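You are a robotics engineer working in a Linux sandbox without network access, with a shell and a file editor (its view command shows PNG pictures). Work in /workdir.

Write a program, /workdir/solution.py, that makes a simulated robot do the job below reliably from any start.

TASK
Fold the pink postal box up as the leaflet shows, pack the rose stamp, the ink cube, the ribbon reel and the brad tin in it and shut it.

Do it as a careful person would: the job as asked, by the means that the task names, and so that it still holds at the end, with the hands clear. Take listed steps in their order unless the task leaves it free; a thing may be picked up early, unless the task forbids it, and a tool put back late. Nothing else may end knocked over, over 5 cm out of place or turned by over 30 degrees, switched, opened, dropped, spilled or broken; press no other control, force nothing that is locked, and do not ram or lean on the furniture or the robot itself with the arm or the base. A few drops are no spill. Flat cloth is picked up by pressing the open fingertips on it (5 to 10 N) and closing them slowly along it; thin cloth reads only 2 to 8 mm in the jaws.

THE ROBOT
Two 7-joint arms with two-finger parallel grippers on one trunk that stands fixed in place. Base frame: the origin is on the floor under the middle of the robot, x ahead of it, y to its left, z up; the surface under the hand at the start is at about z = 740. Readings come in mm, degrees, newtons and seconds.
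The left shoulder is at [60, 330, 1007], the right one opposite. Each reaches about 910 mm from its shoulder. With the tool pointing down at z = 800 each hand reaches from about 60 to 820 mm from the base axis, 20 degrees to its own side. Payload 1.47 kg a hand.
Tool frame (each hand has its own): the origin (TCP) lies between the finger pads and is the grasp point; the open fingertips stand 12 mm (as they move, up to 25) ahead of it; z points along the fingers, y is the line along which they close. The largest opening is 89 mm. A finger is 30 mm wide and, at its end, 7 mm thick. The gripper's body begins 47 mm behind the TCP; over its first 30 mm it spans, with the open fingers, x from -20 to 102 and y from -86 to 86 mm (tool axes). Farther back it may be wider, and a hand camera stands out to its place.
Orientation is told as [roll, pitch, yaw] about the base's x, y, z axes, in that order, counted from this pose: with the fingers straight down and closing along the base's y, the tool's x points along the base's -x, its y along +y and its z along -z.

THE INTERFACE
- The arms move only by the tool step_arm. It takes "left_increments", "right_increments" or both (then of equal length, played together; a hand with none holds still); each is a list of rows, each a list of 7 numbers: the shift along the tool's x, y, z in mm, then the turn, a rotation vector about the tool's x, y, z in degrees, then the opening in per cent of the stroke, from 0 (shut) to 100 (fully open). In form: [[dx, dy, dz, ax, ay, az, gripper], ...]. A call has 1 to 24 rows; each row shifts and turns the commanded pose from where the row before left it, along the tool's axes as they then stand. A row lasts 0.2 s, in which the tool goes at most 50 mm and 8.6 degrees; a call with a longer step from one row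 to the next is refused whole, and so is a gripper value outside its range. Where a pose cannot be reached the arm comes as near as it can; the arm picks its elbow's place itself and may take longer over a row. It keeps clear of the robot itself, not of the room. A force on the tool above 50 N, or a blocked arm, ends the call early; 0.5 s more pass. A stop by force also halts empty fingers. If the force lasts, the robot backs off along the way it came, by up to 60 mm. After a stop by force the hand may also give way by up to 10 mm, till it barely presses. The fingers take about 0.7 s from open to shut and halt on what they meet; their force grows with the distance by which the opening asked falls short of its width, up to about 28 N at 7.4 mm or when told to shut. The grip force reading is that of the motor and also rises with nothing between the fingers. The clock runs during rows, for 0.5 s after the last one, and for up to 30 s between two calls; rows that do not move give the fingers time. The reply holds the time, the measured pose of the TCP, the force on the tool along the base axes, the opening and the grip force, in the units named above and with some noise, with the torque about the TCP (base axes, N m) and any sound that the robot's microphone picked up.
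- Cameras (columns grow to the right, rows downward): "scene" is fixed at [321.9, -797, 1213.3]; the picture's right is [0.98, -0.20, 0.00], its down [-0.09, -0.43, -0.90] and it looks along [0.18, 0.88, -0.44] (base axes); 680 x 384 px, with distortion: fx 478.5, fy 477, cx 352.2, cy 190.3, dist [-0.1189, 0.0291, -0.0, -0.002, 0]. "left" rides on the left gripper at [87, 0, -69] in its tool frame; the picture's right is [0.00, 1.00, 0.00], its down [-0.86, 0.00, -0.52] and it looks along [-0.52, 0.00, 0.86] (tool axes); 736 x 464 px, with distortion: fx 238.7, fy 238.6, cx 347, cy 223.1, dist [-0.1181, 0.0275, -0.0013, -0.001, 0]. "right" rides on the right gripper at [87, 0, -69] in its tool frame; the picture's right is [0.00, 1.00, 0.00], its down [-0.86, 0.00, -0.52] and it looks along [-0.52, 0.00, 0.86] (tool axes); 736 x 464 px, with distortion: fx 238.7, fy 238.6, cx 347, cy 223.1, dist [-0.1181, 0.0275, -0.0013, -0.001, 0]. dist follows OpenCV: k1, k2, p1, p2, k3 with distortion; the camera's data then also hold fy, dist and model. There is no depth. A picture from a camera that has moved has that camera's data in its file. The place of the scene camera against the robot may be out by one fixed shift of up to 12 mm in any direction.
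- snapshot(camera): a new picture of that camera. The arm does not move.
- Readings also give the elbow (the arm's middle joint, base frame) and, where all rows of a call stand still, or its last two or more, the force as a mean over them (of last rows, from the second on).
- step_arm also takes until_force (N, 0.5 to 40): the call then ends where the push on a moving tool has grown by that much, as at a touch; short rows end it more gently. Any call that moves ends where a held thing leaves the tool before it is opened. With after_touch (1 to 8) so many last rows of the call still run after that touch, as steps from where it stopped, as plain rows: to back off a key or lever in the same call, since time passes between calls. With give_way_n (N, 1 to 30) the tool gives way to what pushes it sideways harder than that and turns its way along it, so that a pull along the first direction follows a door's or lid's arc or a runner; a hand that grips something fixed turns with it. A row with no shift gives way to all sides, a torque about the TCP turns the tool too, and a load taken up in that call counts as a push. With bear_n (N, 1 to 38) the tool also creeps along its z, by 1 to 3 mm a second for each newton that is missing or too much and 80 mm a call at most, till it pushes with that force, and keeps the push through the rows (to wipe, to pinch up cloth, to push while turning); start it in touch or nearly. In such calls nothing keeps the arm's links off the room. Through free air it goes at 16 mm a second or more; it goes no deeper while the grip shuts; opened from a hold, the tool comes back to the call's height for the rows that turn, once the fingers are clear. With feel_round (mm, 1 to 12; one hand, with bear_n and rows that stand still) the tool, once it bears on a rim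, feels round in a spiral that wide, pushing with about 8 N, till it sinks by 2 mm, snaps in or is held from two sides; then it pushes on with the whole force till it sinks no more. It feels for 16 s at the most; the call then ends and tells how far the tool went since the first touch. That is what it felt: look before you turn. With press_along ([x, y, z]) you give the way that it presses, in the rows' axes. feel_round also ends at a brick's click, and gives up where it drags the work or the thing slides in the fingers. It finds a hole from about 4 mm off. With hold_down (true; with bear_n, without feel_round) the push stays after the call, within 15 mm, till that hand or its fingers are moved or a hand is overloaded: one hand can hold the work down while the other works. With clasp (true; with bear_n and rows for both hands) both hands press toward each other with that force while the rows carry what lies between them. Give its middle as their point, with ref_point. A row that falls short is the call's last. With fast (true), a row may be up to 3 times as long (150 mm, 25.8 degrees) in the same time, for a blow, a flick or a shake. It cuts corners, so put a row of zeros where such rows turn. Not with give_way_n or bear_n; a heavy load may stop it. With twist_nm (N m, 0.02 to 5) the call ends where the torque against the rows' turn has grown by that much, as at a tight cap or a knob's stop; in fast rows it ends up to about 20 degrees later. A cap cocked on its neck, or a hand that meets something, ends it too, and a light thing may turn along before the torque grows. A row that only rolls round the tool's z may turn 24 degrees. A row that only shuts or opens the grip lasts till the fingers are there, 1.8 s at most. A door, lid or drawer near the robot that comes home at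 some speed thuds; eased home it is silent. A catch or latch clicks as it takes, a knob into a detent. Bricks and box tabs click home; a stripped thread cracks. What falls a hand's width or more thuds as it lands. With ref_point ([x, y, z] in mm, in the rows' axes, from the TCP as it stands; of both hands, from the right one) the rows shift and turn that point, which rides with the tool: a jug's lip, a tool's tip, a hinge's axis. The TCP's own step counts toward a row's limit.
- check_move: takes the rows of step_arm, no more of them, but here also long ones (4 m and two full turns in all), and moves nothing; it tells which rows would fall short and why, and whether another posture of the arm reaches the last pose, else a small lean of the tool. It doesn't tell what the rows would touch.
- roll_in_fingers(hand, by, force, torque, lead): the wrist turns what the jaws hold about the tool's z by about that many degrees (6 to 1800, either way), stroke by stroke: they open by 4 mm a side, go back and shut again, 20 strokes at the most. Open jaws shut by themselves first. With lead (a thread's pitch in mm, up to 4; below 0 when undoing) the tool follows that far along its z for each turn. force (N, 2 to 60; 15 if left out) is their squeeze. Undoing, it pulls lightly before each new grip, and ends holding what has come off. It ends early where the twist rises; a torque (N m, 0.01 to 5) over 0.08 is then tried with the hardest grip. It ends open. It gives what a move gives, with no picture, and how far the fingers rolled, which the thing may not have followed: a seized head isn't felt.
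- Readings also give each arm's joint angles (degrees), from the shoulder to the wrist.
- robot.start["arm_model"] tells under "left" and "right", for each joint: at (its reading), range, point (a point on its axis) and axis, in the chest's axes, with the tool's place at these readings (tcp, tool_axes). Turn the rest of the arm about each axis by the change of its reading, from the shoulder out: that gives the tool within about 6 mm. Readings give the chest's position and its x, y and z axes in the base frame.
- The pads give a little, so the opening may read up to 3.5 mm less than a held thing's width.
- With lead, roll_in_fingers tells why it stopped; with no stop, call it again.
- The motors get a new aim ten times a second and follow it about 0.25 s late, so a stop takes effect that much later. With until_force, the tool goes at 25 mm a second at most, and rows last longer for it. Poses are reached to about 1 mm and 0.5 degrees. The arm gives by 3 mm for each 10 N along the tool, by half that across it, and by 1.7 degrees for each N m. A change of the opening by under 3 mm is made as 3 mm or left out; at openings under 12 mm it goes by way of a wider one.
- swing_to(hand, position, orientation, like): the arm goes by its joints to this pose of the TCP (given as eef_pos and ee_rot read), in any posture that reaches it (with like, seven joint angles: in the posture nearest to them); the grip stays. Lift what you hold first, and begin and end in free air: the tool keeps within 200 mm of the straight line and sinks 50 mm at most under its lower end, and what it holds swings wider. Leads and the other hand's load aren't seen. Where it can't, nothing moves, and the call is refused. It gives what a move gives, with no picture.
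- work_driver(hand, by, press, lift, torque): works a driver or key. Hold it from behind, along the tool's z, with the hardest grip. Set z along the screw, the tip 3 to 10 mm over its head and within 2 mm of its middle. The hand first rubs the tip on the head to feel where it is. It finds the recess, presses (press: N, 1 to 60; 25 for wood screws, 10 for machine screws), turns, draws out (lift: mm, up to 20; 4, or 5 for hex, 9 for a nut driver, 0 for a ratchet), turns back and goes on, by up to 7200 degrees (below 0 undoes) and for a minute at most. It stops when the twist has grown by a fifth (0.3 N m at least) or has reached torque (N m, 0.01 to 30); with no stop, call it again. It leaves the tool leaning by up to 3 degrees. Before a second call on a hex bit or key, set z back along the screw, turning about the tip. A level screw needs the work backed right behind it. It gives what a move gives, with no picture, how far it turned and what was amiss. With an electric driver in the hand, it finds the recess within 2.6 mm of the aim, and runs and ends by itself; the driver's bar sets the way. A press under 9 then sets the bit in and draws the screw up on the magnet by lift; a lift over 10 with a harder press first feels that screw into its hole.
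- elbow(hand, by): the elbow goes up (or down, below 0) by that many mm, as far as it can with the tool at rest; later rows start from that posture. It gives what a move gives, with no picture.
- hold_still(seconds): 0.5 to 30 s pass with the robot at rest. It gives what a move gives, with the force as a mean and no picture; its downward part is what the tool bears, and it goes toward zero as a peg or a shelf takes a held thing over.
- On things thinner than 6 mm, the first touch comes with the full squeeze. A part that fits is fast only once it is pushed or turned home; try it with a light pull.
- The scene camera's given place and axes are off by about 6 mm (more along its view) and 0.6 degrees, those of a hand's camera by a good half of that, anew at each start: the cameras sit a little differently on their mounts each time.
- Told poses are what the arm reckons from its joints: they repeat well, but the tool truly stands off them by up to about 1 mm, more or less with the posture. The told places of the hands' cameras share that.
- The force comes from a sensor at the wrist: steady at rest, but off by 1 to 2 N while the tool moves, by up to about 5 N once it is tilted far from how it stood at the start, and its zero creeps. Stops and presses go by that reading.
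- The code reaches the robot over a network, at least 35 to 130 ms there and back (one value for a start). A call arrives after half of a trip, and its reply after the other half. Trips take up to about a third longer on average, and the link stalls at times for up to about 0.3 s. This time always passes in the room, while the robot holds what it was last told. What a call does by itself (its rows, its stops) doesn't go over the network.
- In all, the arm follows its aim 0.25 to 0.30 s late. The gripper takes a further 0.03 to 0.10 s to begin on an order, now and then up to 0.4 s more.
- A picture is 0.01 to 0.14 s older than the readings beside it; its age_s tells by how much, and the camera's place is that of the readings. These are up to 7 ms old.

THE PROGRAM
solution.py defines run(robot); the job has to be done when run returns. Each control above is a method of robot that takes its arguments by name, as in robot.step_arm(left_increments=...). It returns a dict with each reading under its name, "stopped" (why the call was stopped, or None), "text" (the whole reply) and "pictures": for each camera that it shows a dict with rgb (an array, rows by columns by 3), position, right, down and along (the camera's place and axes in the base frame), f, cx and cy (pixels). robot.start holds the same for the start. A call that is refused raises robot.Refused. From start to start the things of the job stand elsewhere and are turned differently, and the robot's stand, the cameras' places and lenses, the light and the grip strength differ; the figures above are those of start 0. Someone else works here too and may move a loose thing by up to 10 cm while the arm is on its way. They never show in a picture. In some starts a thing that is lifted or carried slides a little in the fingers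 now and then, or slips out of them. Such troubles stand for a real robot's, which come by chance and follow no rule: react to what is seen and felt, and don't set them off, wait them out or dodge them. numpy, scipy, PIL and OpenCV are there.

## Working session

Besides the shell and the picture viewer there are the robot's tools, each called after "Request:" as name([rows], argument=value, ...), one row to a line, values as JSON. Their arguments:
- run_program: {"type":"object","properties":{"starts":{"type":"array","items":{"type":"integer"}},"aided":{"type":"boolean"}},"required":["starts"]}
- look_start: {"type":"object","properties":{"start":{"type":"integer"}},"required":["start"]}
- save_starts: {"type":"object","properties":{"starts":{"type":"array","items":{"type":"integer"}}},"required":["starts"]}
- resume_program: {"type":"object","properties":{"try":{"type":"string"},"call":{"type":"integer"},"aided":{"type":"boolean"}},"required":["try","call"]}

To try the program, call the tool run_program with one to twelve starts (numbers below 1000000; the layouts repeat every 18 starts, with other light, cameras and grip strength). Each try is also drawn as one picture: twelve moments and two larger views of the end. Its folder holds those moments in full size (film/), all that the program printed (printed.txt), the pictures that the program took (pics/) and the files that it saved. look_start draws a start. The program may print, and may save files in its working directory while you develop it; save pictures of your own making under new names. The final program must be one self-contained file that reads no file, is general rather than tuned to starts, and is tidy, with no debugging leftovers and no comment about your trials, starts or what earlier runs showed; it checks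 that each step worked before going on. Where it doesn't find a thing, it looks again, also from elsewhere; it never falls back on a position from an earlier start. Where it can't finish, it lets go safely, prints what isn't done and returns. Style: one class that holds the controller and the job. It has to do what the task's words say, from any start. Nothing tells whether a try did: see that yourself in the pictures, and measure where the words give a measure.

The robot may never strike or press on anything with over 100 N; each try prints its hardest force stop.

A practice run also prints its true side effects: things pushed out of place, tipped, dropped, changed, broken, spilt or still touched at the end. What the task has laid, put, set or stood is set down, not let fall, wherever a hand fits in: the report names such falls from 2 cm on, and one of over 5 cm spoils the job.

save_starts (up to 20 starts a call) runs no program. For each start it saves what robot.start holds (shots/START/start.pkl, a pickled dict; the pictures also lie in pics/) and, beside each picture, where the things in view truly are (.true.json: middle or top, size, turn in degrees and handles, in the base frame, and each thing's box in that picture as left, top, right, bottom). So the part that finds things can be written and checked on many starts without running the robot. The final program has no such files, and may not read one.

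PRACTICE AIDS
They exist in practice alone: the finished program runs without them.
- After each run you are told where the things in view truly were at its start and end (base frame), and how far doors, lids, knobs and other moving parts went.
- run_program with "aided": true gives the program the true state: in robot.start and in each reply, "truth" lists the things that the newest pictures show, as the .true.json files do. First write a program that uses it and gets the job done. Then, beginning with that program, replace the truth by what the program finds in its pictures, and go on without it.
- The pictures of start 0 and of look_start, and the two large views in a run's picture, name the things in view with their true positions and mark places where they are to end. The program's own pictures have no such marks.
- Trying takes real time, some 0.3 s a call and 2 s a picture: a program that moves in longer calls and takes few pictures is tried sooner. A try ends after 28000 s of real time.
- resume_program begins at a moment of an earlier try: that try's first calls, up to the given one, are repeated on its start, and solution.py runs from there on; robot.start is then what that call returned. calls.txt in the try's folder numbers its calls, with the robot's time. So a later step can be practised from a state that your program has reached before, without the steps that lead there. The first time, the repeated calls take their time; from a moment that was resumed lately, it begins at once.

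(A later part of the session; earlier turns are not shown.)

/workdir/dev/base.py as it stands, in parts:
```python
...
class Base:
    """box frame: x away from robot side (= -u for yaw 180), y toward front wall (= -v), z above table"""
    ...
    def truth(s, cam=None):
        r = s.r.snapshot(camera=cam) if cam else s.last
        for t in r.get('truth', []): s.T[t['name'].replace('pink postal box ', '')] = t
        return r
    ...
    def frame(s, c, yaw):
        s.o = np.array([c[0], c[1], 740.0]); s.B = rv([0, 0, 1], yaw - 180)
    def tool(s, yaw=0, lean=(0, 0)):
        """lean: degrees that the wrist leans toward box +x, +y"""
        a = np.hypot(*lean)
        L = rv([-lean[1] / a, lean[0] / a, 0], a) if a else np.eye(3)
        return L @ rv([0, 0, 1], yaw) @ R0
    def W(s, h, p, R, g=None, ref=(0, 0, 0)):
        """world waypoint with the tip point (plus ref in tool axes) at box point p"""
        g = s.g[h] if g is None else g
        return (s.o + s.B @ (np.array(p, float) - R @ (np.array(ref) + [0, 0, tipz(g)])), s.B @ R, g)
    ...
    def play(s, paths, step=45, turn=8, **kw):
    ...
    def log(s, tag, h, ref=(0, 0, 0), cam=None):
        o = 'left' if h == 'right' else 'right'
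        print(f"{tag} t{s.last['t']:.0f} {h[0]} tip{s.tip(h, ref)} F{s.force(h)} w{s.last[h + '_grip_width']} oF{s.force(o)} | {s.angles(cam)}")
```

Request:
run_program(starts=[0], aided=true)

```text
start 0: the program ran to its end; ended at 44 s after 28 calls; force stops 0; side effects: kit box is still touched; kit box right side is still touched; picture: runs/016_start0/film.png
truly, at the start (base frame, mm): pink postal box middle [439.0, -4.0, 741.0], turned -164.0 degrees; rose stamp middle [595.0, 272.0, 750.0], turned 115.0 degrees; pink postal box inside top [440.0, -6.0, 743.0], turned -164.0 degrees; ink cube middle [636.0, 68.0, 750.0], turned -111.0 degrees; ribbon reel middle [673.0, -29.0, 750.0], turned 141.0 degrees; brad tin middle [655.0, -295.0, 750.0], turned -135.0 degrees; pink postal box back wall middle [469.0, -107.0, 741.0], turned to -0.0 degrees (shut 90.0, open 0.0); pink postal box right back ear middle [366.0, -137.0, 741.0], turned to 0.0 degrees (shut 90.0, open 0.0); pink postal box lid middle [498.0, -205.0, 741.0], turned to 0.0 degrees (shut 90.0, open 0.0); pink postal box right lid wing middle [406.0, -235.0, 741.0], turned to 0.0 degrees (shut 90.0, open 0.0); pink postal box inner wall middle [393.0, 154.0, 741.0], turned to -0.0 degrees (shut 90.0, open 0.0); pink postal box left back ear middle [572.0, -77.0, 741.0], turned to 0.0 degrees (shut 90.0, open 0.0); pink postal box right side middle [336.0, -34.0, 741.0], turned to -0.0 degrees (shut 90.0, open 0.0); pink postal box wall top middle [401.0, 126.0, 741.0], turned to -0.0 degrees (shut 90.0, open 0.0); pink postal box left front ear middle [511.0, 129.0, 741.0], turned to -0.0 degrees (shut 90.0, open 0.0); pink postal box left lid wing middle [592.0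, -181.0, 741.0], turned to 0.0 degrees (shut 90.0, open 0.0)
truly, at the end (base frame, mm): pink postal box middle [448.0, -5.0, 741.0], turned -167.0 degrees; rose stamp middle [595.0, 272.0, 750.0], turned 115.0 degrees; pink postal box inside top [448.0, -6.0, 743.0], turned -167.0 degrees; ink cube middle [636.0, 68.0, 750.0], turned -111.0 degrees; ribbon reel middle [673.0, -29.0, 750.0], turned 141.0 degrees; brad tin middle [655.0, -295.0, 750.0], turned -135.0 degrees; pink postal box right side middle [375.0, -22.0, 766.0], turned to 105.5 degrees (shut 90.0, open 0.0); pink postal box back wall middle [472.0, -109.0, 742.0], turned to 0.4 degrees (shut 90.0, open 0.0); pink postal box right back ear middle [396.0, -126.0, 767.0], turned to -6.4 degrees (shut 90.0, open 0.0); pink postal box right front ear middle [348.0, 82.0, 767.0], turned to -6.4 degrees (shut 90.0, open 0.0); pink postal box left back ear middle [576.0, -84.0, 742.0], turned to 0.4 degrees (shut 90.0, open 0.0); pink postal box left side middle [552.0, 20.0, 742.0], turned to 0.3 degrees (shut 90.0, open 0.0); pink postal box front wall middle [424.0, 100.0, 742.0], turned to 1.0 degrees (shut 90.0, open 0.0); pink postal box lid middle [495.0, -208.0, 742.0], turned to -0.4 degrees (shut 90.0, open 0.0); pink postal box wall top middle [417.0, 128.0, 742.0], turned to -0.1 degrees (shut 90.0, open 0.0); pink postal box inner wall middle [411.0, 156.0, 743.0], turned to -0.1 degrees (shut 90.0, open 0.0)
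truly, parts that move: pink postal box back wall turns from 90 (shut) to 0 (open) degrees: -0 at the start, -0 to 0.4 on the way, 0.4 at the end; pink postal box right back ear turns from 90 (shut) to 0 (open) degrees: 0 at the start, -22.1 to 0.1 on the way, -6.4 at the end; pink postal box lid turns from 90 (shut) to 0 (open) degrees: 0 at the start, -0.4 to 0 on the way, -0.4 at the end; pink postal box right lid wing turns from 90 (shut) to 0 (open) degrees: 0 at the start, 0 to 0 on the way, 0 at the end; pink postal box inner wall turns from 90 (shut) to 0 (open) degrees: -0 at the start, -0.1 to -0 on the way, -0.1 at the end; pink postal box left back ear turns from 90 (shut) to 0 (open) degrees: 0 at the start, 0 to 0.4 on the way, 0.4 at the end; pink postal box right side turns from 90 (shut) to 0 (open) degrees: -0 at the start, -0 to 144.6 on the way, 105.5 at the end; pink postal box wall top turns from 90 (shut) to 0 (open) degrees: -0 at the start, -0.1 to -0 on the way, -0.1 at the end
bear t6 r tip[  0.3 -45.    5. ] F[ 0.3 -0.3 31.2] w0.0 oF[ 0.  -0.3  0. ] |  box [439.0, -4.0, 741.0] -164.0 t0
edge t9 l tip[-132.2   20.6    0. ] F[-9.   1.8  1.4] w0.0 oF[ 0.7 -0.4 31.1] |  box [439.0, -4.0, 741.0] -164.0 t0
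    lift t11 l tip[-124.4   21.9   22.2] F[-12.1   2.2   0.3] w0.0 oF[ 3.5  0.4 29.9] | rs=25 box [442.0, -4.0, 741.0] -165.0 t0
free t12 l tip[-134.2   20.2   23.8] F[-0.1  0.   0.1] w0.0 oF[ 3.9  0.9 28.9] | rs=6 box [442.0, -4.0, 741.0] -165.0 t0
push t14 l tip[-92.9  19.4  36.2] F[-5.4 -0.2  3.6] w0.0 oF[ 7.2  0.2 28.5] | rs=70 box [446.0, -4.0, 741.0] -166.0 t0
push t16 l tip[-83.8  19.3  36. ] F[-3.7 -1.2  1.1] w0.0 oF[ 7.2  0.1 28.3] | rs=81 box [446.0, -4.0, 741.0] -166.0 t0
  free t17 l tip[-112.2   20.2   35. ] F[-0.1  0.2  0. ] w0.0 oF[ 7.4 -0.3 28.5] | rs=41 box [446.0, -4.0, 741.0] -166.0 t0
push t20 l tip[-67.3  18.3  51. ] F[ 0.1 12.6 32.8] w0.0 oF[ 7.6 -0.5 28. ] | rs=96 box [446.0, -4.0, 741.0] -166.0 t0
  free t21 l tip[-106.9   19.8   39.6] F[-9.9  5.4 11.8] w0.0 oF[ 7.4 -0.6 28.2] | rs=48 box [446.0, -4.0, 741.0] -166.0 t0
push t23 l tip[-55.6  17.6  49. ] F[ 5.1  7.4 24.4] w0.0 oF[ 7.1 -0.8 28.5] | rs=110 box [446.0, -4.0, 741.0] -166.0 t0
  free t24 l tip[-99.   18.9  44.9] F[-12.6   9.2  23.4] w0.0 oF[ 7.3 -0.8 28. ] | rs=59 box [446.0, -4.0, 741.0] -166.0 t0
push t27 l tip[-45.1  16.7  43.8] F[ 8.8  3.8 19.4] w0.0 oF[ 6.  -1.3 28.9] | rs=123 box [445.0, -4.0, 741.0] -166.0 t0
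  free t28 l tip[-81.2  17.8  50.8] F[-4.8 15.9 39.6] w0.0 oF[ 6.5 -1.3 28.2] | rs=81 box [445.0, -4.0, 741.0] -166.0 t0
push t30 l tip[-38.   16.   36.2] F[ 7.   0.5 13.7] w0.0 oF[ 5.2 -1.6 29.5] | rs=138 rbe=-6 rfe=-6 box [445.0, -5.0, 741.0] -166.0 t0
  free t32 l tip[-75.4  20.5  26.6] F[-2.   1.   0.4] w0.0 oF[ 4.9 -1.7 30. ] | rs=93 box [445.0, -5.0, 741.0] -166.0 t0
push t35 l tip[-44.5  16.8  22.1] F[-12.5   0.6   6.8] w0.0 oF[ 7.  -1.5 30. ] | rs=145 rbe=-22 rfe=-22 fw=1 box [448.0, -5.0, 741.0] -167.0 t0
  free t36 l tip[-68.1  18.9  20.5] F[-2.3 -0.7  0.8] w0.0 oF[ 7.  -1.4 30.2] | rs=106 rbe=-6 rfe=-6 fw=1 box [448.0, -5.0, 741.0] -167.0 t0
later t44 l tip[-68.1  19.1  20.4] F[-2.8 -0.5  1.7] w0.0 oF[ 6.3 -1.4 30.7] | rs=106 rbe=-6 rfe=-6 fw=1 box [448.0, -5.0, 741.0] -167.0 t0
```

```bash
cd /workdir
head -9 runs/016_start0/calls.txt; cat dev/base.py > solution.py; cat >> solution.py <<'EOF'
def run(robot):
    b = Base(robot); b.truth()
    b.frame([442,-4],195.4)
    L,R='left','right'
    Rt=b.tool(0,(0,0)); ref=(-15,0,0); y=10
    def P(a):
        c,s=np.cos(np.radians(a)),np.sin(np.radians(a))
        if a<=90: return [-81.5-51*c-1.5*s+2,y,max(2.5,1.5+51*s-14)]
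        return [-81.5-37*c-1.5*s+2,y,1.5+37*s-1.5*c]
    def sweep(a0,a1,d=10):
        n=int(abs(a1-a0)/d)+1
        b.play({L:[b.W(L,P(a),Rt,0,ref) for a in np.linspace(a0,a1,n+1)]})
    b.play({L:[b.W(L,q,Rt,0,ref) for q in [[-140,y,20],[-138,y,2]]]})
    lo=0
    for a,hold in [(50,0),(50,8),(90,0),(90,0),(90,8),(115,0),(130,0),(130,5),(142,0)]:
        t=b.T['pink postal box']; b.frame(t['centre'],t['yaw']+.3)
        sweep(lo,a); b.log(f'push {a}',L,ref)
        if hold: b.last=robot.hold_still(seconds=hold); b.log(' held',L,ref)
        lo=max(5,a-75); sweep(a,lo,20); b.log('  free',L,ref)
    b.last=robot.hold_still(seconds=10); b.log('later',L,ref)
EOF
```

```text
1 2.8 s step_arm
2 4.5 s step_arm
3 6.2 s step_arm
4 7.7 s step_arm
5 8.9 s step_arm
6 10.7 s step_arm
7 11.5 s step_arm
8 14.5 s step_arm
9 15.3 s step_arm
```

Request:
resume_program(try="runs/016_start0", call=7, aided=true)

```text
start 0: the program ran to its end; ended at 82 s after 23 calls; force stops 0; side effects: kit box is still touched; picture: runs/017_start0/film.png
truly, at the start (base frame, mm): pink postal box middle [439.0, -4.0, 741.0], turned -164.0 degrees; rose stamp middle [595.0, 272.0, 750.0], turned 115.0 degrees; pink postal box inside top [440.0, -6.0, 743.0], turned -164.0 degrees; ink cube middle [636.0, 68.0, 750.0], turned -111.0 degrees; ribbon reel middle [673.0, -29.0, 750.0], turned 141.0 degrees; brad tin middle [655.0, -295.0, 750.0], turned -135.0 degrees; pink postal box back wall middle [469.0, -107.0, 741.0], turned to -0.0 degrees (shut 90.0, open 0.0); pink postal box right back ear middle [366.0, -137.0, 741.0], turned to 0.0 degrees (shut 90.0, open 0.0); pink postal box lid middle [498.0, -205.0, 741.0], turned to 0.0 degrees (shut 90.0,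 open 0.0); pink postal box right lid wing middle [406.0, -235.0, 741.0], turned to 0.0 degrees (shut 90.0, open 0.0); pink postal box inner wall middle [393.0, 154.0, 741.0], turned to -0.0 degrees (shut 90.0, open 0.0); pink postal box left back ear middle [572.0, -77.0, 741.0], turned to 0.0 degrees (shut 90.0, open 0.0); pink postal box right side middle [336.0, -34.0, 741.0], turned to -0.0 degrees (shut 90.0, open 0.0); pink postal box wall top middle [401.0, 126.0, 741.0], turned to -0.0 degrees (shut 90.0, open 0.0); pink postal box left front ear middle [511.0, 129.0, 741.0], turned to -0.0 degrees (shut 90.0, open 0.0); pink postal box left lid wing middle [592.0, -181.0, 741.0], turned to 0.0 degrees (shut 90.0, open 0.0)
truly, at the end (base frame, mm): pink postal box middle [443.0, -4.0, 741.0], turned -165.0 degrees; rose stamp middle [595.0, 272.0, 750.0], turned 115.0 degrees; pink postal box inside top [444.0, -5.0, 743.0], turned -165.0 degrees; ink cube middle [636.0, 68.0, 750.0], turned -111.0 degrees; ribbon reel middle [673.0, -29.0, 750.0], turned 141.0 degrees; brad tin middle [655.0, -295.0, 750.0], turned -135.0 degrees; pink postal box right side middle [359.0, -26.0, 767.0], turned to 77.6 degrees (shut 90.0, open 0.0); pink postal box back wall middle [471.0, -107.0, 742.0], turned to 0.3 degrees (shut 90.0, open 0.0); pink postal box right back ear middle [386.0, -129.0, 766.0], turned to -0.7 degrees (shut 90.0, open 0.0); pink postal box right front ear middle [331.0, 78.0, 766.0], turned to -0.7 degrees (shut 90.0, open 0.0); pink postal box left back ear middle [574.0, -80.0, 742.0], turned to 0.2 degrees (shut 90.0, open 0.0); pink postal box left side middle [547.0, 24.0, 742.0], turned to 0.1 degrees (shut 90.0, open 0.0); pink postal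 box lid middle [497.0, -206.0, 742.0], turned to -0.4 degrees (shut 90.0, open 0.0); pink postal box front wall middle [416.0, 100.0, 742.0], turned to 0.1 degrees (shut 90.0, open 0.0); pink postal box right lid wing middle [404.0, -234.0, 742.0], turned to -0.0 degrees (shut 90.0, open 0.0); pink postal box left lid wing middle [591.0, -184.0, 742.0], turned to -0.0 degrees (shut 90.0, open 0.0)
truly, parts that move: pink postal box back wall turns from 90 (shut) to 0 (open) degrees: -0 at the start, -0 to 0.4 on the way, 0.3 at the end; pink postal box right back ear turns from 90 (shut) to 0 (open) degrees: 0 at the start, -4.8 to 0.1 on the way, -0.7 at the end; pink postal box lid turns from 90 (shut) to 0 (open) degrees: 0 at the start, -0.4 to 0 on the way, -0.4 at the end; pink postal box right lid wing turns from 90 (shut) to 0 (open) degrees: 0 at the start, 0 to 0 on the way, -0 at the end; pink postal box inner wall turns from 90 (shut) to 0 (open) degrees: -0 at the start, -0 to -0 on the way, -0 at the end; pink postal box left back ear turns from 90 (shut) to 0 (open) degrees: 0 at the start, 0 to 0.2 on the way, 0.2 at the end; pink postal box right side turns from 90 (shut) to 0 (open) degrees: -0 at the start, -0 to 137.7 on the way, 77.6 at the end; pink postal box wall top turns from 90 (shut) to 0 (open) degrees: -0 at the start, -0 to -0 on the way, -0 at the end

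push 50 t18 l tip[-121.9   10.8   27. ] F[-13.9   4.    5.3] w0.0 oF[ 4.8  0.5 29. ] | rs=38 box [443.0, -4.0, 741.0] -165.0 t0
 held t26 l tip[-120.8   10.6   27.2] F[-12.5   4.2   5.3] w0.0 oF[ 5.7  0.4 28.8] | rs=39 box [444.0, -4.0, 741.0] -165.0 t0
  free t28 l tip[-130.6    9.7    2.4] F[0.2 0.3 0. ] w0.0 oF[ 5.1  0.1 29.3] | rs=15 box [444.0, -4.0, 741.0] -165.0 t0
push 90 t30 l tip[-83.2   9.   39.4] F[-4.  -0.2  2.4] w0.0 oF[ 5.3  0.1 29.4] | rs=90 box [444.0, -4.0, 741.0] -165.0 t0
  free t32 l tip[-129.5    9.8    2.9] F[0.2 0.3 0.2] w0.0 oF[ 4.8  0.1 29.5] | rs=44 box [444.0, -4.0, 741.0] -165.0 t0
push 90 t34 l tip[-83.    9.8  39. ] F[-4.1 -0.4 -0.3] w0.0 oF[ 4.8  0.1 29.1] | rs=90 box [444.0, -4.0, 741.0] -165.0 t0
  free t36 l tip[-129.7   10.     2.4] F[-0.1  0.4  0.5] w0.0 oF[ 4.9 -0.1 29.5] | rs=46 box [444.0, -4.0, 741.0] -165.0 t0
push 90 t38 l tip[-82.1   9.8  39. ] F[-4.4  0.9  1.1] w0.0 oF[ 4.6 -0.  29.4] | rs=92 box [444.0, -4.0, 741.0] -165.0 t0
 held t47 l tip[-81.8   9.7  39. ] F[-4.1  0.6  0.8] w0.0 oF[ 4.6 -0.  29.6] | rs=92 box [444.0, -4.0, 741.0] -165.0 t0
  free t49 l tip[-129.3    9.7    3.3] F[-0.1  0.3 -0.1] w0.0 oF[ 4.5 -0.2 29.8] | rs=53 box [444.0, -4.0, 741.0] -165.0 t0
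push 115 t52 l tip[-66.5  10.   36. ] F[-4.4  0.2  0.4] w0.0 oF[ 4.3 -0.  29.6] | rs=116 box [443.0, -4.0, 741.0] -165.0 t0
  free t53 l tip[-119.3    9.7   20.9] F[-0.4  0.1  0.3] w0.0 oF[ 4.3  0.1 30. ] | rs=58 box [443.0, -4.0, 741.0] -165.0 t0
push 130 t56 l tip[-58.2   9.7  31.5] F[-3.7  0.9  1.9] w0.0 oF[ 3.8 -0.  29.8] | rs=129 box [443.0, -4.0, 741.0] -165.0 t0
  free t58 l tip[-109.9   10.2   29.3] F[0.3 0.2 0.5] w0.0 oF[ 4.5 -0.2 29.5] | rs=65 box [443.0, -4.0, 741.0] -165.0 t0
push 130 t60 l tip[-58.2   9.8  31.5] F[-3.9  0.1  0.7] w0.0 oF[ 3.8 -0.  29.6] | rs=129 box [443.0, -4.0, 741.0] -165.0 t0
 held t66 l tip[-57.8   9.9  31.5] F[-3.5  0.2  0.6] w0.0 oF[ 4.1 -0.1 29.9] | rs=129 box [443.0, -4.0, 741.0] -165.0 t0
  free t67 l tip[-110.6    9.9   29.5] F[-0.2  0.4  0.5] w0.0 oF[ 3.9 -0.3 29.6] | rs=75 box [443.0, -4.0, 741.0] -165.0 t0
push 142 t70 l tip[-53.7   9.7  27.5] F[-6.7  2.1  5.9] w0.0 oF[ 4.  -0.1 29.7] | rs=138 rbe=-5 rfe=-5 box [443.0, -4.0, 741.0] -165.0 t0
  free t71 l tip[-100.5    9.8   34.9] F[0.1 0.5 0.1] w0.0 oF[ 4.2 -0.3 29.9] | rs=78 rbe=-1 rfe=-1 box [443.0, -4.0, 741.0] -165.0 t0
later t82 l tip[-100.9   10.    34.9] F[0.  0.5 0.3] w0.0 oF[ 3.3 -0.4 30.2] | rs=78 rbe=-1 rfe=-1 box [443.0, -4.0, 741.0] -165.0 t0
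```

```bash
cd /workdir; ls; ls runs; cat dev/base.py; cat dev/cam.py
```

```text
dev
pics
runs
shots
solution.py
start0
002_start0
003_start0
004_start0
005_start0
006_start0
007_start0
008_start0
009_start0
010_start0
011_start0
012_start0
013_start0
014_start0
015_start0
016_start0
017_start0
import numpy as np, cv2
from scipy.spatial.transform import Rotation as Rot
np.set_printoptions(suppress=True, precision=1, linewidth=200)
R0 = np.diag([-1.0, 1.0, -1.0])
def rot_of(rpy):
    return Rot.from_euler('xyz', rpy, degrees=True).as_matrix() @ R0
def rpy_of(R):
    return Rot.from_matrix(R @ R0.T).as_euler('xyz', degrees=True)
def rv(axis, deg):
    return Rot.from_rotvec(np.array(axis, float) * np.radians(deg)).as_matrix()
def tipz(g):
    return float(np.interp(g, [0, 25, 50, 75, 100], [24.5, 25.3, 23.8, 19.6, 12.2]))
class Base:
    """box frame: x away from robot side (= -u for yaw 180), y toward front wall (= -v), z above table"""
    def __init__(s, robot):
        s.r = robot; s.last = robot.start
        s.g = {h: round(min(100, s.last[h + '_grip_width'] / .887)) for h in ('left', 'right')}
        s.cmd = {h: s.pose(h) for h in s.g}
        s.T = {}
    def pose(s, h):
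        return np.array(s.last[h + '_eef_pos'], float), rot_of(s.last[h + '_ee_rot'])
    def truth(s, cam=None):
        r = s.r.snapshot(camera=cam) if cam else s.last
        for t in r.get('truth', []): s.T[t['name'].replace('pink postal box ', '')] = t
        return r
    def angles(s, cam=None):
        r = s.truth(cam)
        b = s.T['pink postal box']
        return ' '.join(f"{''.join(w[0] for w in t['name'].split()[3:])}={t['now']:.0f}" for t in r['truth'] if 'now' in t and 'postal' in t['name'] and abs(t['now']) > .6) + f" box {b['centre']} {b['yaw']} t{b['tilt']}"
    def frame(s, c, yaw):
        s.o = np.array([c[0], c[1], 740.0]); s.B = rv([0, 0, 1], yaw - 180)
    def tool(s, yaw=0, lean=(0, 0)):
        """lean: degrees that the wrist leans toward box +x, +y"""
        a = np.hypot(*lean)
        L = rv([-lean[1] / a, lean[0] / a, 0], a) if a else np.eye(3)
        return L @ rv([0, 0, 1], yaw) @ R0
    def W(s, h, p, R, g=None, ref=(0, 0, 0)):
        """world waypoint with the tip point (plus ref in tool axes) at box point p"""
        g = s.g[h] if g is None else g
        return (s.o + s.B @ (np.array(p, float) - R @ (np.array(ref) + [0, 0, tipz(g)])), s.B @ R, g)
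    def tip(s, h, ref=(0, 0, 0)):
        p, R = s.pose(h)
        return s.B.T @ (p + R @ (np.array(ref) + [0, 0, tipz(s.last[h + '_grip_width'] / .887)]) - s.o)
    def force(s, h):
        return s.B.T @ np.array(s.last[h + '_wrist_force'])
    def dense(s, h, wps, step=45, turn=8):
        out = []; p0, Ra = s.cmd[h]
        for p, R, g in wps:
            r = Rot.from_matrix(Ra.T @ R).as_rotvec()
            n = int(max(1, np.ceil(np.linalg.norm(p - p0) / step), np.ceil(np.degrees(np.linalg.norm(r)) / turn)))
            out += [(p0 + (p - p0) * i / n, Ra @ Rot.from_rotvec(r * i / n).as_matrix(), g) for i in range(1, n + 1)]
            p0, Ra = p, R
        return out
    def play(s, paths, step=45, turn=8, **kw):
        paths = {h: s.dense(h, w, step, turn) for h, w in paths.items()}
        n = max(map(len, paths.values()))
        paths = {h: w + [w[-1]] * (n - len(w)) for h, w in paths.items()}
        for i in range(0, n, 24):
            args = {}
            for h, w in paths.items():
                rows = []; p0, Ra = s.cmd[h]
                for p, R, g in w[i:i + 24]:
                    rows.append([float(v) for v in (*(Ra.T @ (p - p0)), *Rot.from_matrix(Ra.T @ R).as_rotvec(degrees=True), g)])
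                    p0, Ra = p, R
                s.cmd[h] = (p0, Ra); s.g[h] = g
                args[h + '_increments'] = rows
            s.last = s.r.step_arm(**args, **kw)
            if s.last['stopped'] or 'bear_n' in kw:
                for h in paths: s.cmd[h] = s.pose(h)
            if s.last['stopped']:
                if 'as much as was asked' not in s.last['stopped']: print('STOP', s.last['stopped'])
                break
        return s.last['stopped']
    def go(s, h, p, R, g=None, ref=(0, 0, 0), **kw):
        return s.play({h: [s.W(h, p, R, g, ref)]}, **kw)
    def rel(s, h, d, g=None, **kw):
        p, R = s.cmd[h]
        return s.play({h: [(p + s.B @ np.array(d, float), R, s.g[h] if g is None else g)]}, **kw)
    def still(s, h, n=3, g=None, **kw):
        return s.play({h: [(*s.cmd[h], s.g[h] if g is None else g)] * n}, **kw)
    def sync(s, h):
        s.still(h, 2); s.cmd[h] = s.pose(h)
    def bear(s, h, n):
        R = s.cmd[h][1]
        s.still(h, 6, bear_n=n, hold_down=True, press_along=[float(v) for v in R.T @ [0, 0, -1]])
    def log(s, tag, h, ref=(0, 0, 0), cam=None):
        o = 'left' if h == 'right' else 'right'
        print(f"{tag} t{s.last['t']:.0f} {h[0]} tip{s.tip(h, ref)} F{s.force(h)} w{s.last[h + '_grip_width']} oF{s.force(o)} | {s.angles(cam)}")
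import numpy as np, cv2, json
def load(prefix):
    c = json.load(open(prefix + '.json')); c = {k: (np.array(v) if isinstance(v, list) else v) for k, v in c.items()}
    c['rgb'] = cv2.imread(prefix + '.png')[:, :, ::-1].copy(); return c
def K(c): return np.array([[c['f'], 0, c['cx']], [0, c.get('fy', c['f']), c['cy']], [0, 0, 1.0]])
def A(c): return np.array([c['right'], c['down'], c['along']], float)
def ray(c, uv):
    n = cv2.undistortPointsIter(np.array(uv, float).reshape(-1, 1, 2), K(c), np.array(c['dist'], float), None, None, (3, 50, 1e-8)).reshape(-1, 2)
    d = np.c_[n, np.ones(len(n))] @ A(c)
    return d / np.linalg.norm(d, axis=1)[:, None]
def proj(c, P):
    q = (np.asarray(P, float) - c['position']) @ A(c).T
    x, y = q[..., 0] / q[..., 2], q[..., 1] / q[..., 2]
    k1, k2, p1, p2, k3 = c['dist']; r2 = x * x + y * y
    f = 1 + k1 * r2 + k2 * r2 ** 2 + k3 * r2 ** 3
    u = c['f'] * (x * f + 2 * p1 * x * y + p2 * (r2 + 2 * x * x)) + c['cx']
    v = c['fy'] * (y * f + p1 * (r2 + 2 * y * y) + 2 * p2 * x * y) + c['cy']
    bad = q[..., 2] < 1
    return np.stack([np.where(bad, -1e4, u), np.where(bad, -1e4, v)], -1)
def tri(cs, uvs):
    M = np.zeros((3, 3)); b = np.zeros(3)
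    for c, uv in zip(cs, uvs):
        d = ray(c, uv)[0]; Q = np.eye(3) - np.outer(d, d); M += Q; b += Q @ c['position']
    return np.linalg.solve(M, b)
def ortho(c, o, ex, ey, w, h, res):
    u, v = np.meshgrid(np.arange(int(w / res)) * res, np.arange(int(h / res)) * res)
    P = np.array(o) + u[..., None] * np.array(ex) + v[..., None] * np.array(ey)
    m = proj(c, P).astype(np.float32)
    return cv2.remap(c['rgb'], m[..., 0], m[..., 1], cv2.INTER_CUBIC)
```

```bash
cd /workdir; sed -n '/^def run/,$p' solution.py; cat shots/0/pics/000_scene.true.json | head -c 5000
```

```text
def run(robot):
    b = Base(robot); b.truth()
    b.frame([442,-4],195.4)
    L,R='left','right'
    Rt=b.tool(0,(0,0)); ref=(-15,0,0); y=10
    def P(a):
        c,s=np.cos(np.radians(a)),np.sin(np.radians(a))
        if a<=90: return [-81.5-51*c-1.5*s+2,y,max(2.5,1.5+51*s-14)]
        return [-81.5-37*c-1.5*s+2,y,1.5+37*s-1.5*c]
    def sweep(a0,a1,d=10):
        n=int(abs(a1-a0)/d)+1
        b.play({L:[b.W(L,P(a),Rt,0,ref) for a in np.linspace(a0,a1,n+1)]})
    b.play({L:[b.W(L,q,Rt,0,ref) for q in [[-140,y,20],[-138,y,2]]]})
    lo=0
    for a,hold in [(50,0),(50,8),(90,0),(90,0),(90,8),(115,0),(130,0),(130,5),(142,0)]:
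        t=b.T['pink postal box']; b.frame(t['centre'],t['yaw']+.3)
        sweep(lo,a); b.log(f'push {a}',L,ref)
        if hold: b.last=robot.hold_still(seconds=hold); b.log(' held',L,ref)
        lo=max(5,a-75); sweep(a,lo,20); b.log('  free',L,ref)
    b.last=robot.hold_still(seconds=10); b.log('later',L,ref)
{"time_s": 0.0, "things": [{"name": "pink postal box", "centre": [439.0, -4.0, 741.0], "size": [163.0, 163.0, 3.0], "yaw": -164.0, "tilt": 0, "foot_top_z": [740.0, 743.0], "box": [271, 198, 385, 258]}, {"name": "rose stamp", "centre": [595.0, 272.0, 750.0], "size": [50.0, 36.0, 21.0], "yaw": 115.0, "tilt": 0, "foot_top_z": [740.0, 761.0], "box": [358, 151, 382, 168]}, {"name": "pink postal box inside", "top": [440.0, -6.0, 743.0], "size": [136.0, 126.0], "yaw": -164.0}, {"name": "ink cube", "centre": [636.0, 68.0, 750.0], "size": [35.0, 35.0, 21.0], "yaw": -111.0, "tilt": 0, "foot_top_z": [740.0, 761.0], "box": [403, 186, 421, 203]}, {"name": "ribbon reel", "centre": [673.0, -29.0, 750.0], "size": [50.0, 50.0, 20.0], "yaw": 141.0, "tilt": 0, "foot_top_z": [740.0, 760.0], "box": [432, 204, 459, 226]}, {"name": "brad tin", "centre": [655.0, -295.0, 750.0], "size": [44.0, 44.0, 20.0], "yaw": -135.0, "tilt": 0, "foot_top_z": [740.0, 760.0], "box": [487, 287, 519, 316]}, {"name": "pink postal box back wall", "centre": [469.0, -107.0, 741.0], "moves": "turns", "axis": [-0.96, -0.28, 0.0], "pivot": [462.0, -83.0, 741.0], "now": -0.0, "shut_open": [90.0, 0.0], "box": [304, 234, 401, 275]}, {"name": "pink postal box right back ear", "centre": [366.0, -137.0, 741.0], "handles": [[377.0, -157.0, 741.0]], "moves": "turns", "axis": [-0.96, -0.28, 0.0], "pivot": [358.0, -110.0, 741.0], "now": 0.0, "shut_open": [90.0, 0.0], "box": [277, 257, 316, 283]}, {"name": "pink postal box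 lid", "centre": [498.0, -205.0, 741.0], "moves": "turns", "axis": [-0.96, -0.28, 0.0], "pivot": [476.0, -132.0, 741.0], "now": 0.0, "shut_open": [90.0, 0.0], "box": [319, 248, 455, 332]}, {"name": "pink postal box right lid wing", "centre": [406.0, -235.0, 741.0], "handles": [[395.0, -251.0, 741.0]], "moves": "turns", "axis": [-0.28, 0.96, 0.0], "pivot": [424.0, -227.0, 741.0], "now": 0.0, "shut_open": [90.0, 0.0], "box": [309, 275, 365, 332]}, {"name": "pink postal box inner wall", "centre": [393.0, 154.0, 741.0], "handles": [[388.0, 170.0, 741.0]], "moves": "turns", "axis": [0.96, 0.28, 0.0], "pivot": [400.0, 129.0, 741.0], "now": -0.0, "shut_open": [90.0, 0.0], "box": [257, 180, 330, 205]}, {"name": "pink postal box left back ear", "centre": [572.0, -77.0, 741.0], "handles": [[568.0, -101.0, 741.0]], "moves": "turns", "axis": [-0.96, -0.28, 0.0], "pivot": [564.0, -49.0, 741.0], "now": 0.0, "shut_open": [90.0, 0.0], "box": [386, 227, 420, 249]}, {"name": "pink postal box right side", "centre": [336.0, -34.0, 741.0], "moves": "turns", "axis": [-0.28, 0.96, 0.0], "pivot": [361.0, -27.0, 741.0], "now": -0.0, "shut_open": [90.0, 0.0], "box": [247, 217, 303, 267]}, {"name": "pink postal box wall top", "centre": [401.0, 126.0, 741.0], "moves": "turns", "axis": [0.96, 0.28, 0.0], "pivot": [402.0, 123.0, 741.0], "now": -0.0, "shut_open": [90.0, 0.0], "box": [263, 188, 332, 205]}, {"name": "pink postal box left front ear", "centre": [511.0, 129.0, 741.0], "handles": [[495.0, 148.0, 741.0]], "moves": "turns", "axis": [0.96, 0.28, 0.0], "pivot": [520.0, 101.0, 741.0], "now": -0.0, "shut_open": [90.0, 0.0], "box": [333, 184, 365, 198]}, {"name": "pink postal box left lid wing", "centre": [592.0, -181.0, 741.0], "handles": [[610.0, -188.0, 741.0]], "moves": "turns", "axis": [0.28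, -0.96, 0.0], "pivot": [572.0, -184.0, 741.0], "now": 0.0, "shut_open": [90.0, 0.0], "box": [400, 248, 466, 294]}]}
```

View /workdir/start0/pics/000_scene.png

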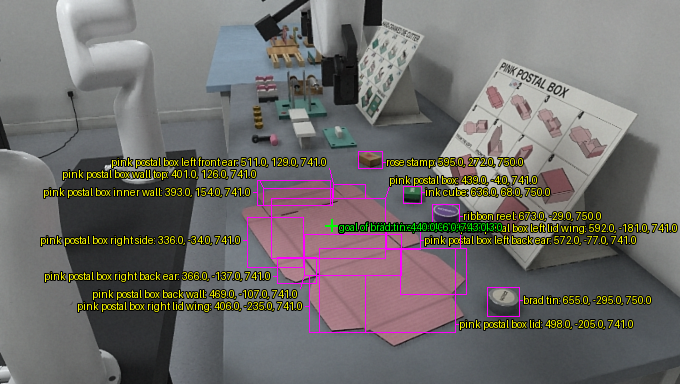

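```bash
cd /workdir; ls pics runs/017_start0 runs/017_start0/film; cat runs/017_start0/printed.txt; cat runs/016_start0/calls.txt; nproc; free -g
```

```text
pics:
blank.png
grip.png
leaf.png
leaf2.png
scenes0.png
scenes1.png

runs/017_start0:
calls.txt
film
film.png
printed.txt
solution.py

runs/017_start0/film:
00_0s.png
01_6s.png
02_12s.png
03_26s.png
04_32s.png
05_38s.png
06_47s.png
07_53s.png
08_60s.png
09_71s.png
10_82s.png
11_82s.png
push 50 t15 l tip[-122.5   10.1   26.8] F[-15.3   2.5   5.5] w0.0 oF[ 4.2  0.7 29.2] | rs=36 box [442.0, -4.0, 741.0] -165.0 t0
  free t16 l tip[-131.3   10.2    3.3] F[-1.2 -0.5  0.7] w0.0 oF[ 4.2  0.6 29.5] | rs=9 box [443.0, -4.0, 741.0] -165.0 t0
push 50 t18 l tip[-121.9   10.8   27. ] F[-13.9   4.    5.3] w0.0 oF[ 4.8  0.5 29. ] | rs=38 box [443.0, -4.0, 741.0] -165.0 t0
 held t26 l tip[-120.8   10.6   27.2] F[-12.5   4.2   5.3] w0.0 oF[ 5.7  0.4 28.8] | rs=39 box [444.0, -4.0, 741.0] -165.0 t0
  free t28 l tip[-130.6    9.7    2.4] F[0.2 0.3 0. ] w0.0 oF[ 5.1  0.1 29.3] | rs=15 box [444.0, -4.0, 741.0] -165.0 t0
push 90 t30 l tip[-83.2   9.   39.4] F[-4.  -0.2  2.4] w0.0 oF[ 5.3  0.1 29.4] | rs=90 box [444.0, -4.0, 741.0] -165.0 t0
  free t32 l tip[-129.5    9.8    2.9] F[0.2 0.3 0.2] w0.0 oF[ 4.8  0.1 29.5] | rs=44 box [444.0, -4.0, 741.0] -165.0 t0
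push 90 t34 l tip[-83.    9.8  39. ] F[-4.1 -0.4 -0.3] w0.0 oF[ 4.8  0.1 29.1] | rs=90 box [444.0, -4.0, 741.0] -165.0 t0
  free t36 l tip[-129.7   10.     2.4] F[-0.1  0.4  0.5] w0.0 oF[ 4.9 -0.1 29.5] | rs=46 box [444.0, -4.0, 741.0] -165.0 t0
push 90 t38 l tip[-82.1   9.8  39. ] F[-4.4  0.9  1.1] w0.0 oF[ 4.6 -0.  29.4] | rs=92 box [444.0, -4.0, 741.0] -165.0 t0
 held t47 l tip[-81.8   9.7  39. ] F[-4.1  0.6  0.8] w0.0 oF[ 4.6 -0.  29.6] | rs=92 box [444.0, -4.0, 741.0] -165.0 t0
  free t49 l tip[-129.3    9.7    3.3] F[-0.1  0.3 -0.1] w0.0 oF[ 4.5 -0.2 29.8] | rs=53 box [444.0, -4.0, 741.0] -165.0 t0
push 115 t52 l tip[-66.5  10.   36. ] F[-4.4  0.2  0.4] w0.0 oF[ 4.3 -0.  29.6] | rs=116 box [443.0, -4.0, 741.0] -165.0 t0
  free t53 l tip[-119.3    9.7   20.9] F[-0.4  0.1  0.3] w0.0 oF[ 4.3  0.1 30. ] | rs=58 box [443.0, -4.0, 741.0] -165.0 t0
push 130 t56 l tip[-58.2   9.7  31.5] F[-3.7  0.9  1.9] w0.0 oF[ 3.8 -0.  29.8] | rs=129 box [443.0, -4.0, 741.0] -165.0 t0
  free t58 l tip[-109.9   10.2   29.3] F[0.3 0.2 0.5] w0.0 oF[ 4.5 -0.2 29.5] | rs=65 box [443.0, -4.0, 741.0] -165.0 t0
push 130 t60 l tip[-58.2   9.8  31.5] F[-3.9  0.1  0.7] w0.0 oF[ 3.8 -0.  29.6] | rs=129 box [443.0, -4.0, 741.0] -165.0 t0
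 held t66 l tip[-57.8   9.9  31.5] F[-3.5  0.2  0.6] w0.0 oF[ 4.1 -0.1 29.9] | rs=129 box [443.0, -4.0, 741.0] -165.0 t0
  free t67 l tip[-110.6    9.9   29.5] F[-0.2  0.4  0.5] w0.0 oF[ 3.9 -0.3 29.6] | rs=75 box [443.0, -4.0, 741.0] -165.0 t0
push 142 t70 l tip[-53.7   9.7  27.5] F[-6.7  2.1  5.9] w0.0 oF[ 4.  -0.1 29.7] | rs=138 rbe=-5 rfe=-5 box [443.0, -4.0, 741.0] -165.0 t0
  free t71 l tip[-100.5    9.8   34.9] F[0.1 0.5 0.1] w0.0 oF[ 4.2 -0.3 29.9] | rs=78 rbe=-1 rfe=-1 box [443.0, -4.0, 741.0] -165.0 t0
later t82 l tip[-100.9   10.    34.9] F[0.  0.5 0.3] w0.0 oF[ 3.3 -0.4 30.2] | rs=78 rbe=-1 rfe=-1 box [443.0, -4.0, 741.0] -165.0 t0
1 2.8 s step_arm
2 4.5 s step_arm
3 6.2 s step_arm
4 7.7 s step_arm
5 8.9 s step_arm
6 10.7 s step_arm
7 11.5 s step_arm
8 14.5 s step_arm
9 15.3 s step_arm
10 16.3 s step_arm
11 17.3 s step_arm
12 18.8 s step_arm
13 19.9 s step_arm
14 20.9 s step_arm
15 22.3 s step_arm
16 23.3 s step_arm
17 24.3 s step_arm
18 25.7 s step_arm
19 26.7 s step_arm
20 27.7 s step_arm
21 29.1 s step_arm
22 30.1 s step_arm
23 32.2 s step_arm
24 33.6 s step_arm
25 34.6 s step_arm
26 35.6 s step_arm
27 44.1 s hold_still
28 44.2 s snapshot
2
               total        used        free      shared  buff/cache   available
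Mem:               3           0           3           0           0           3
Swap:              0           0           0
```

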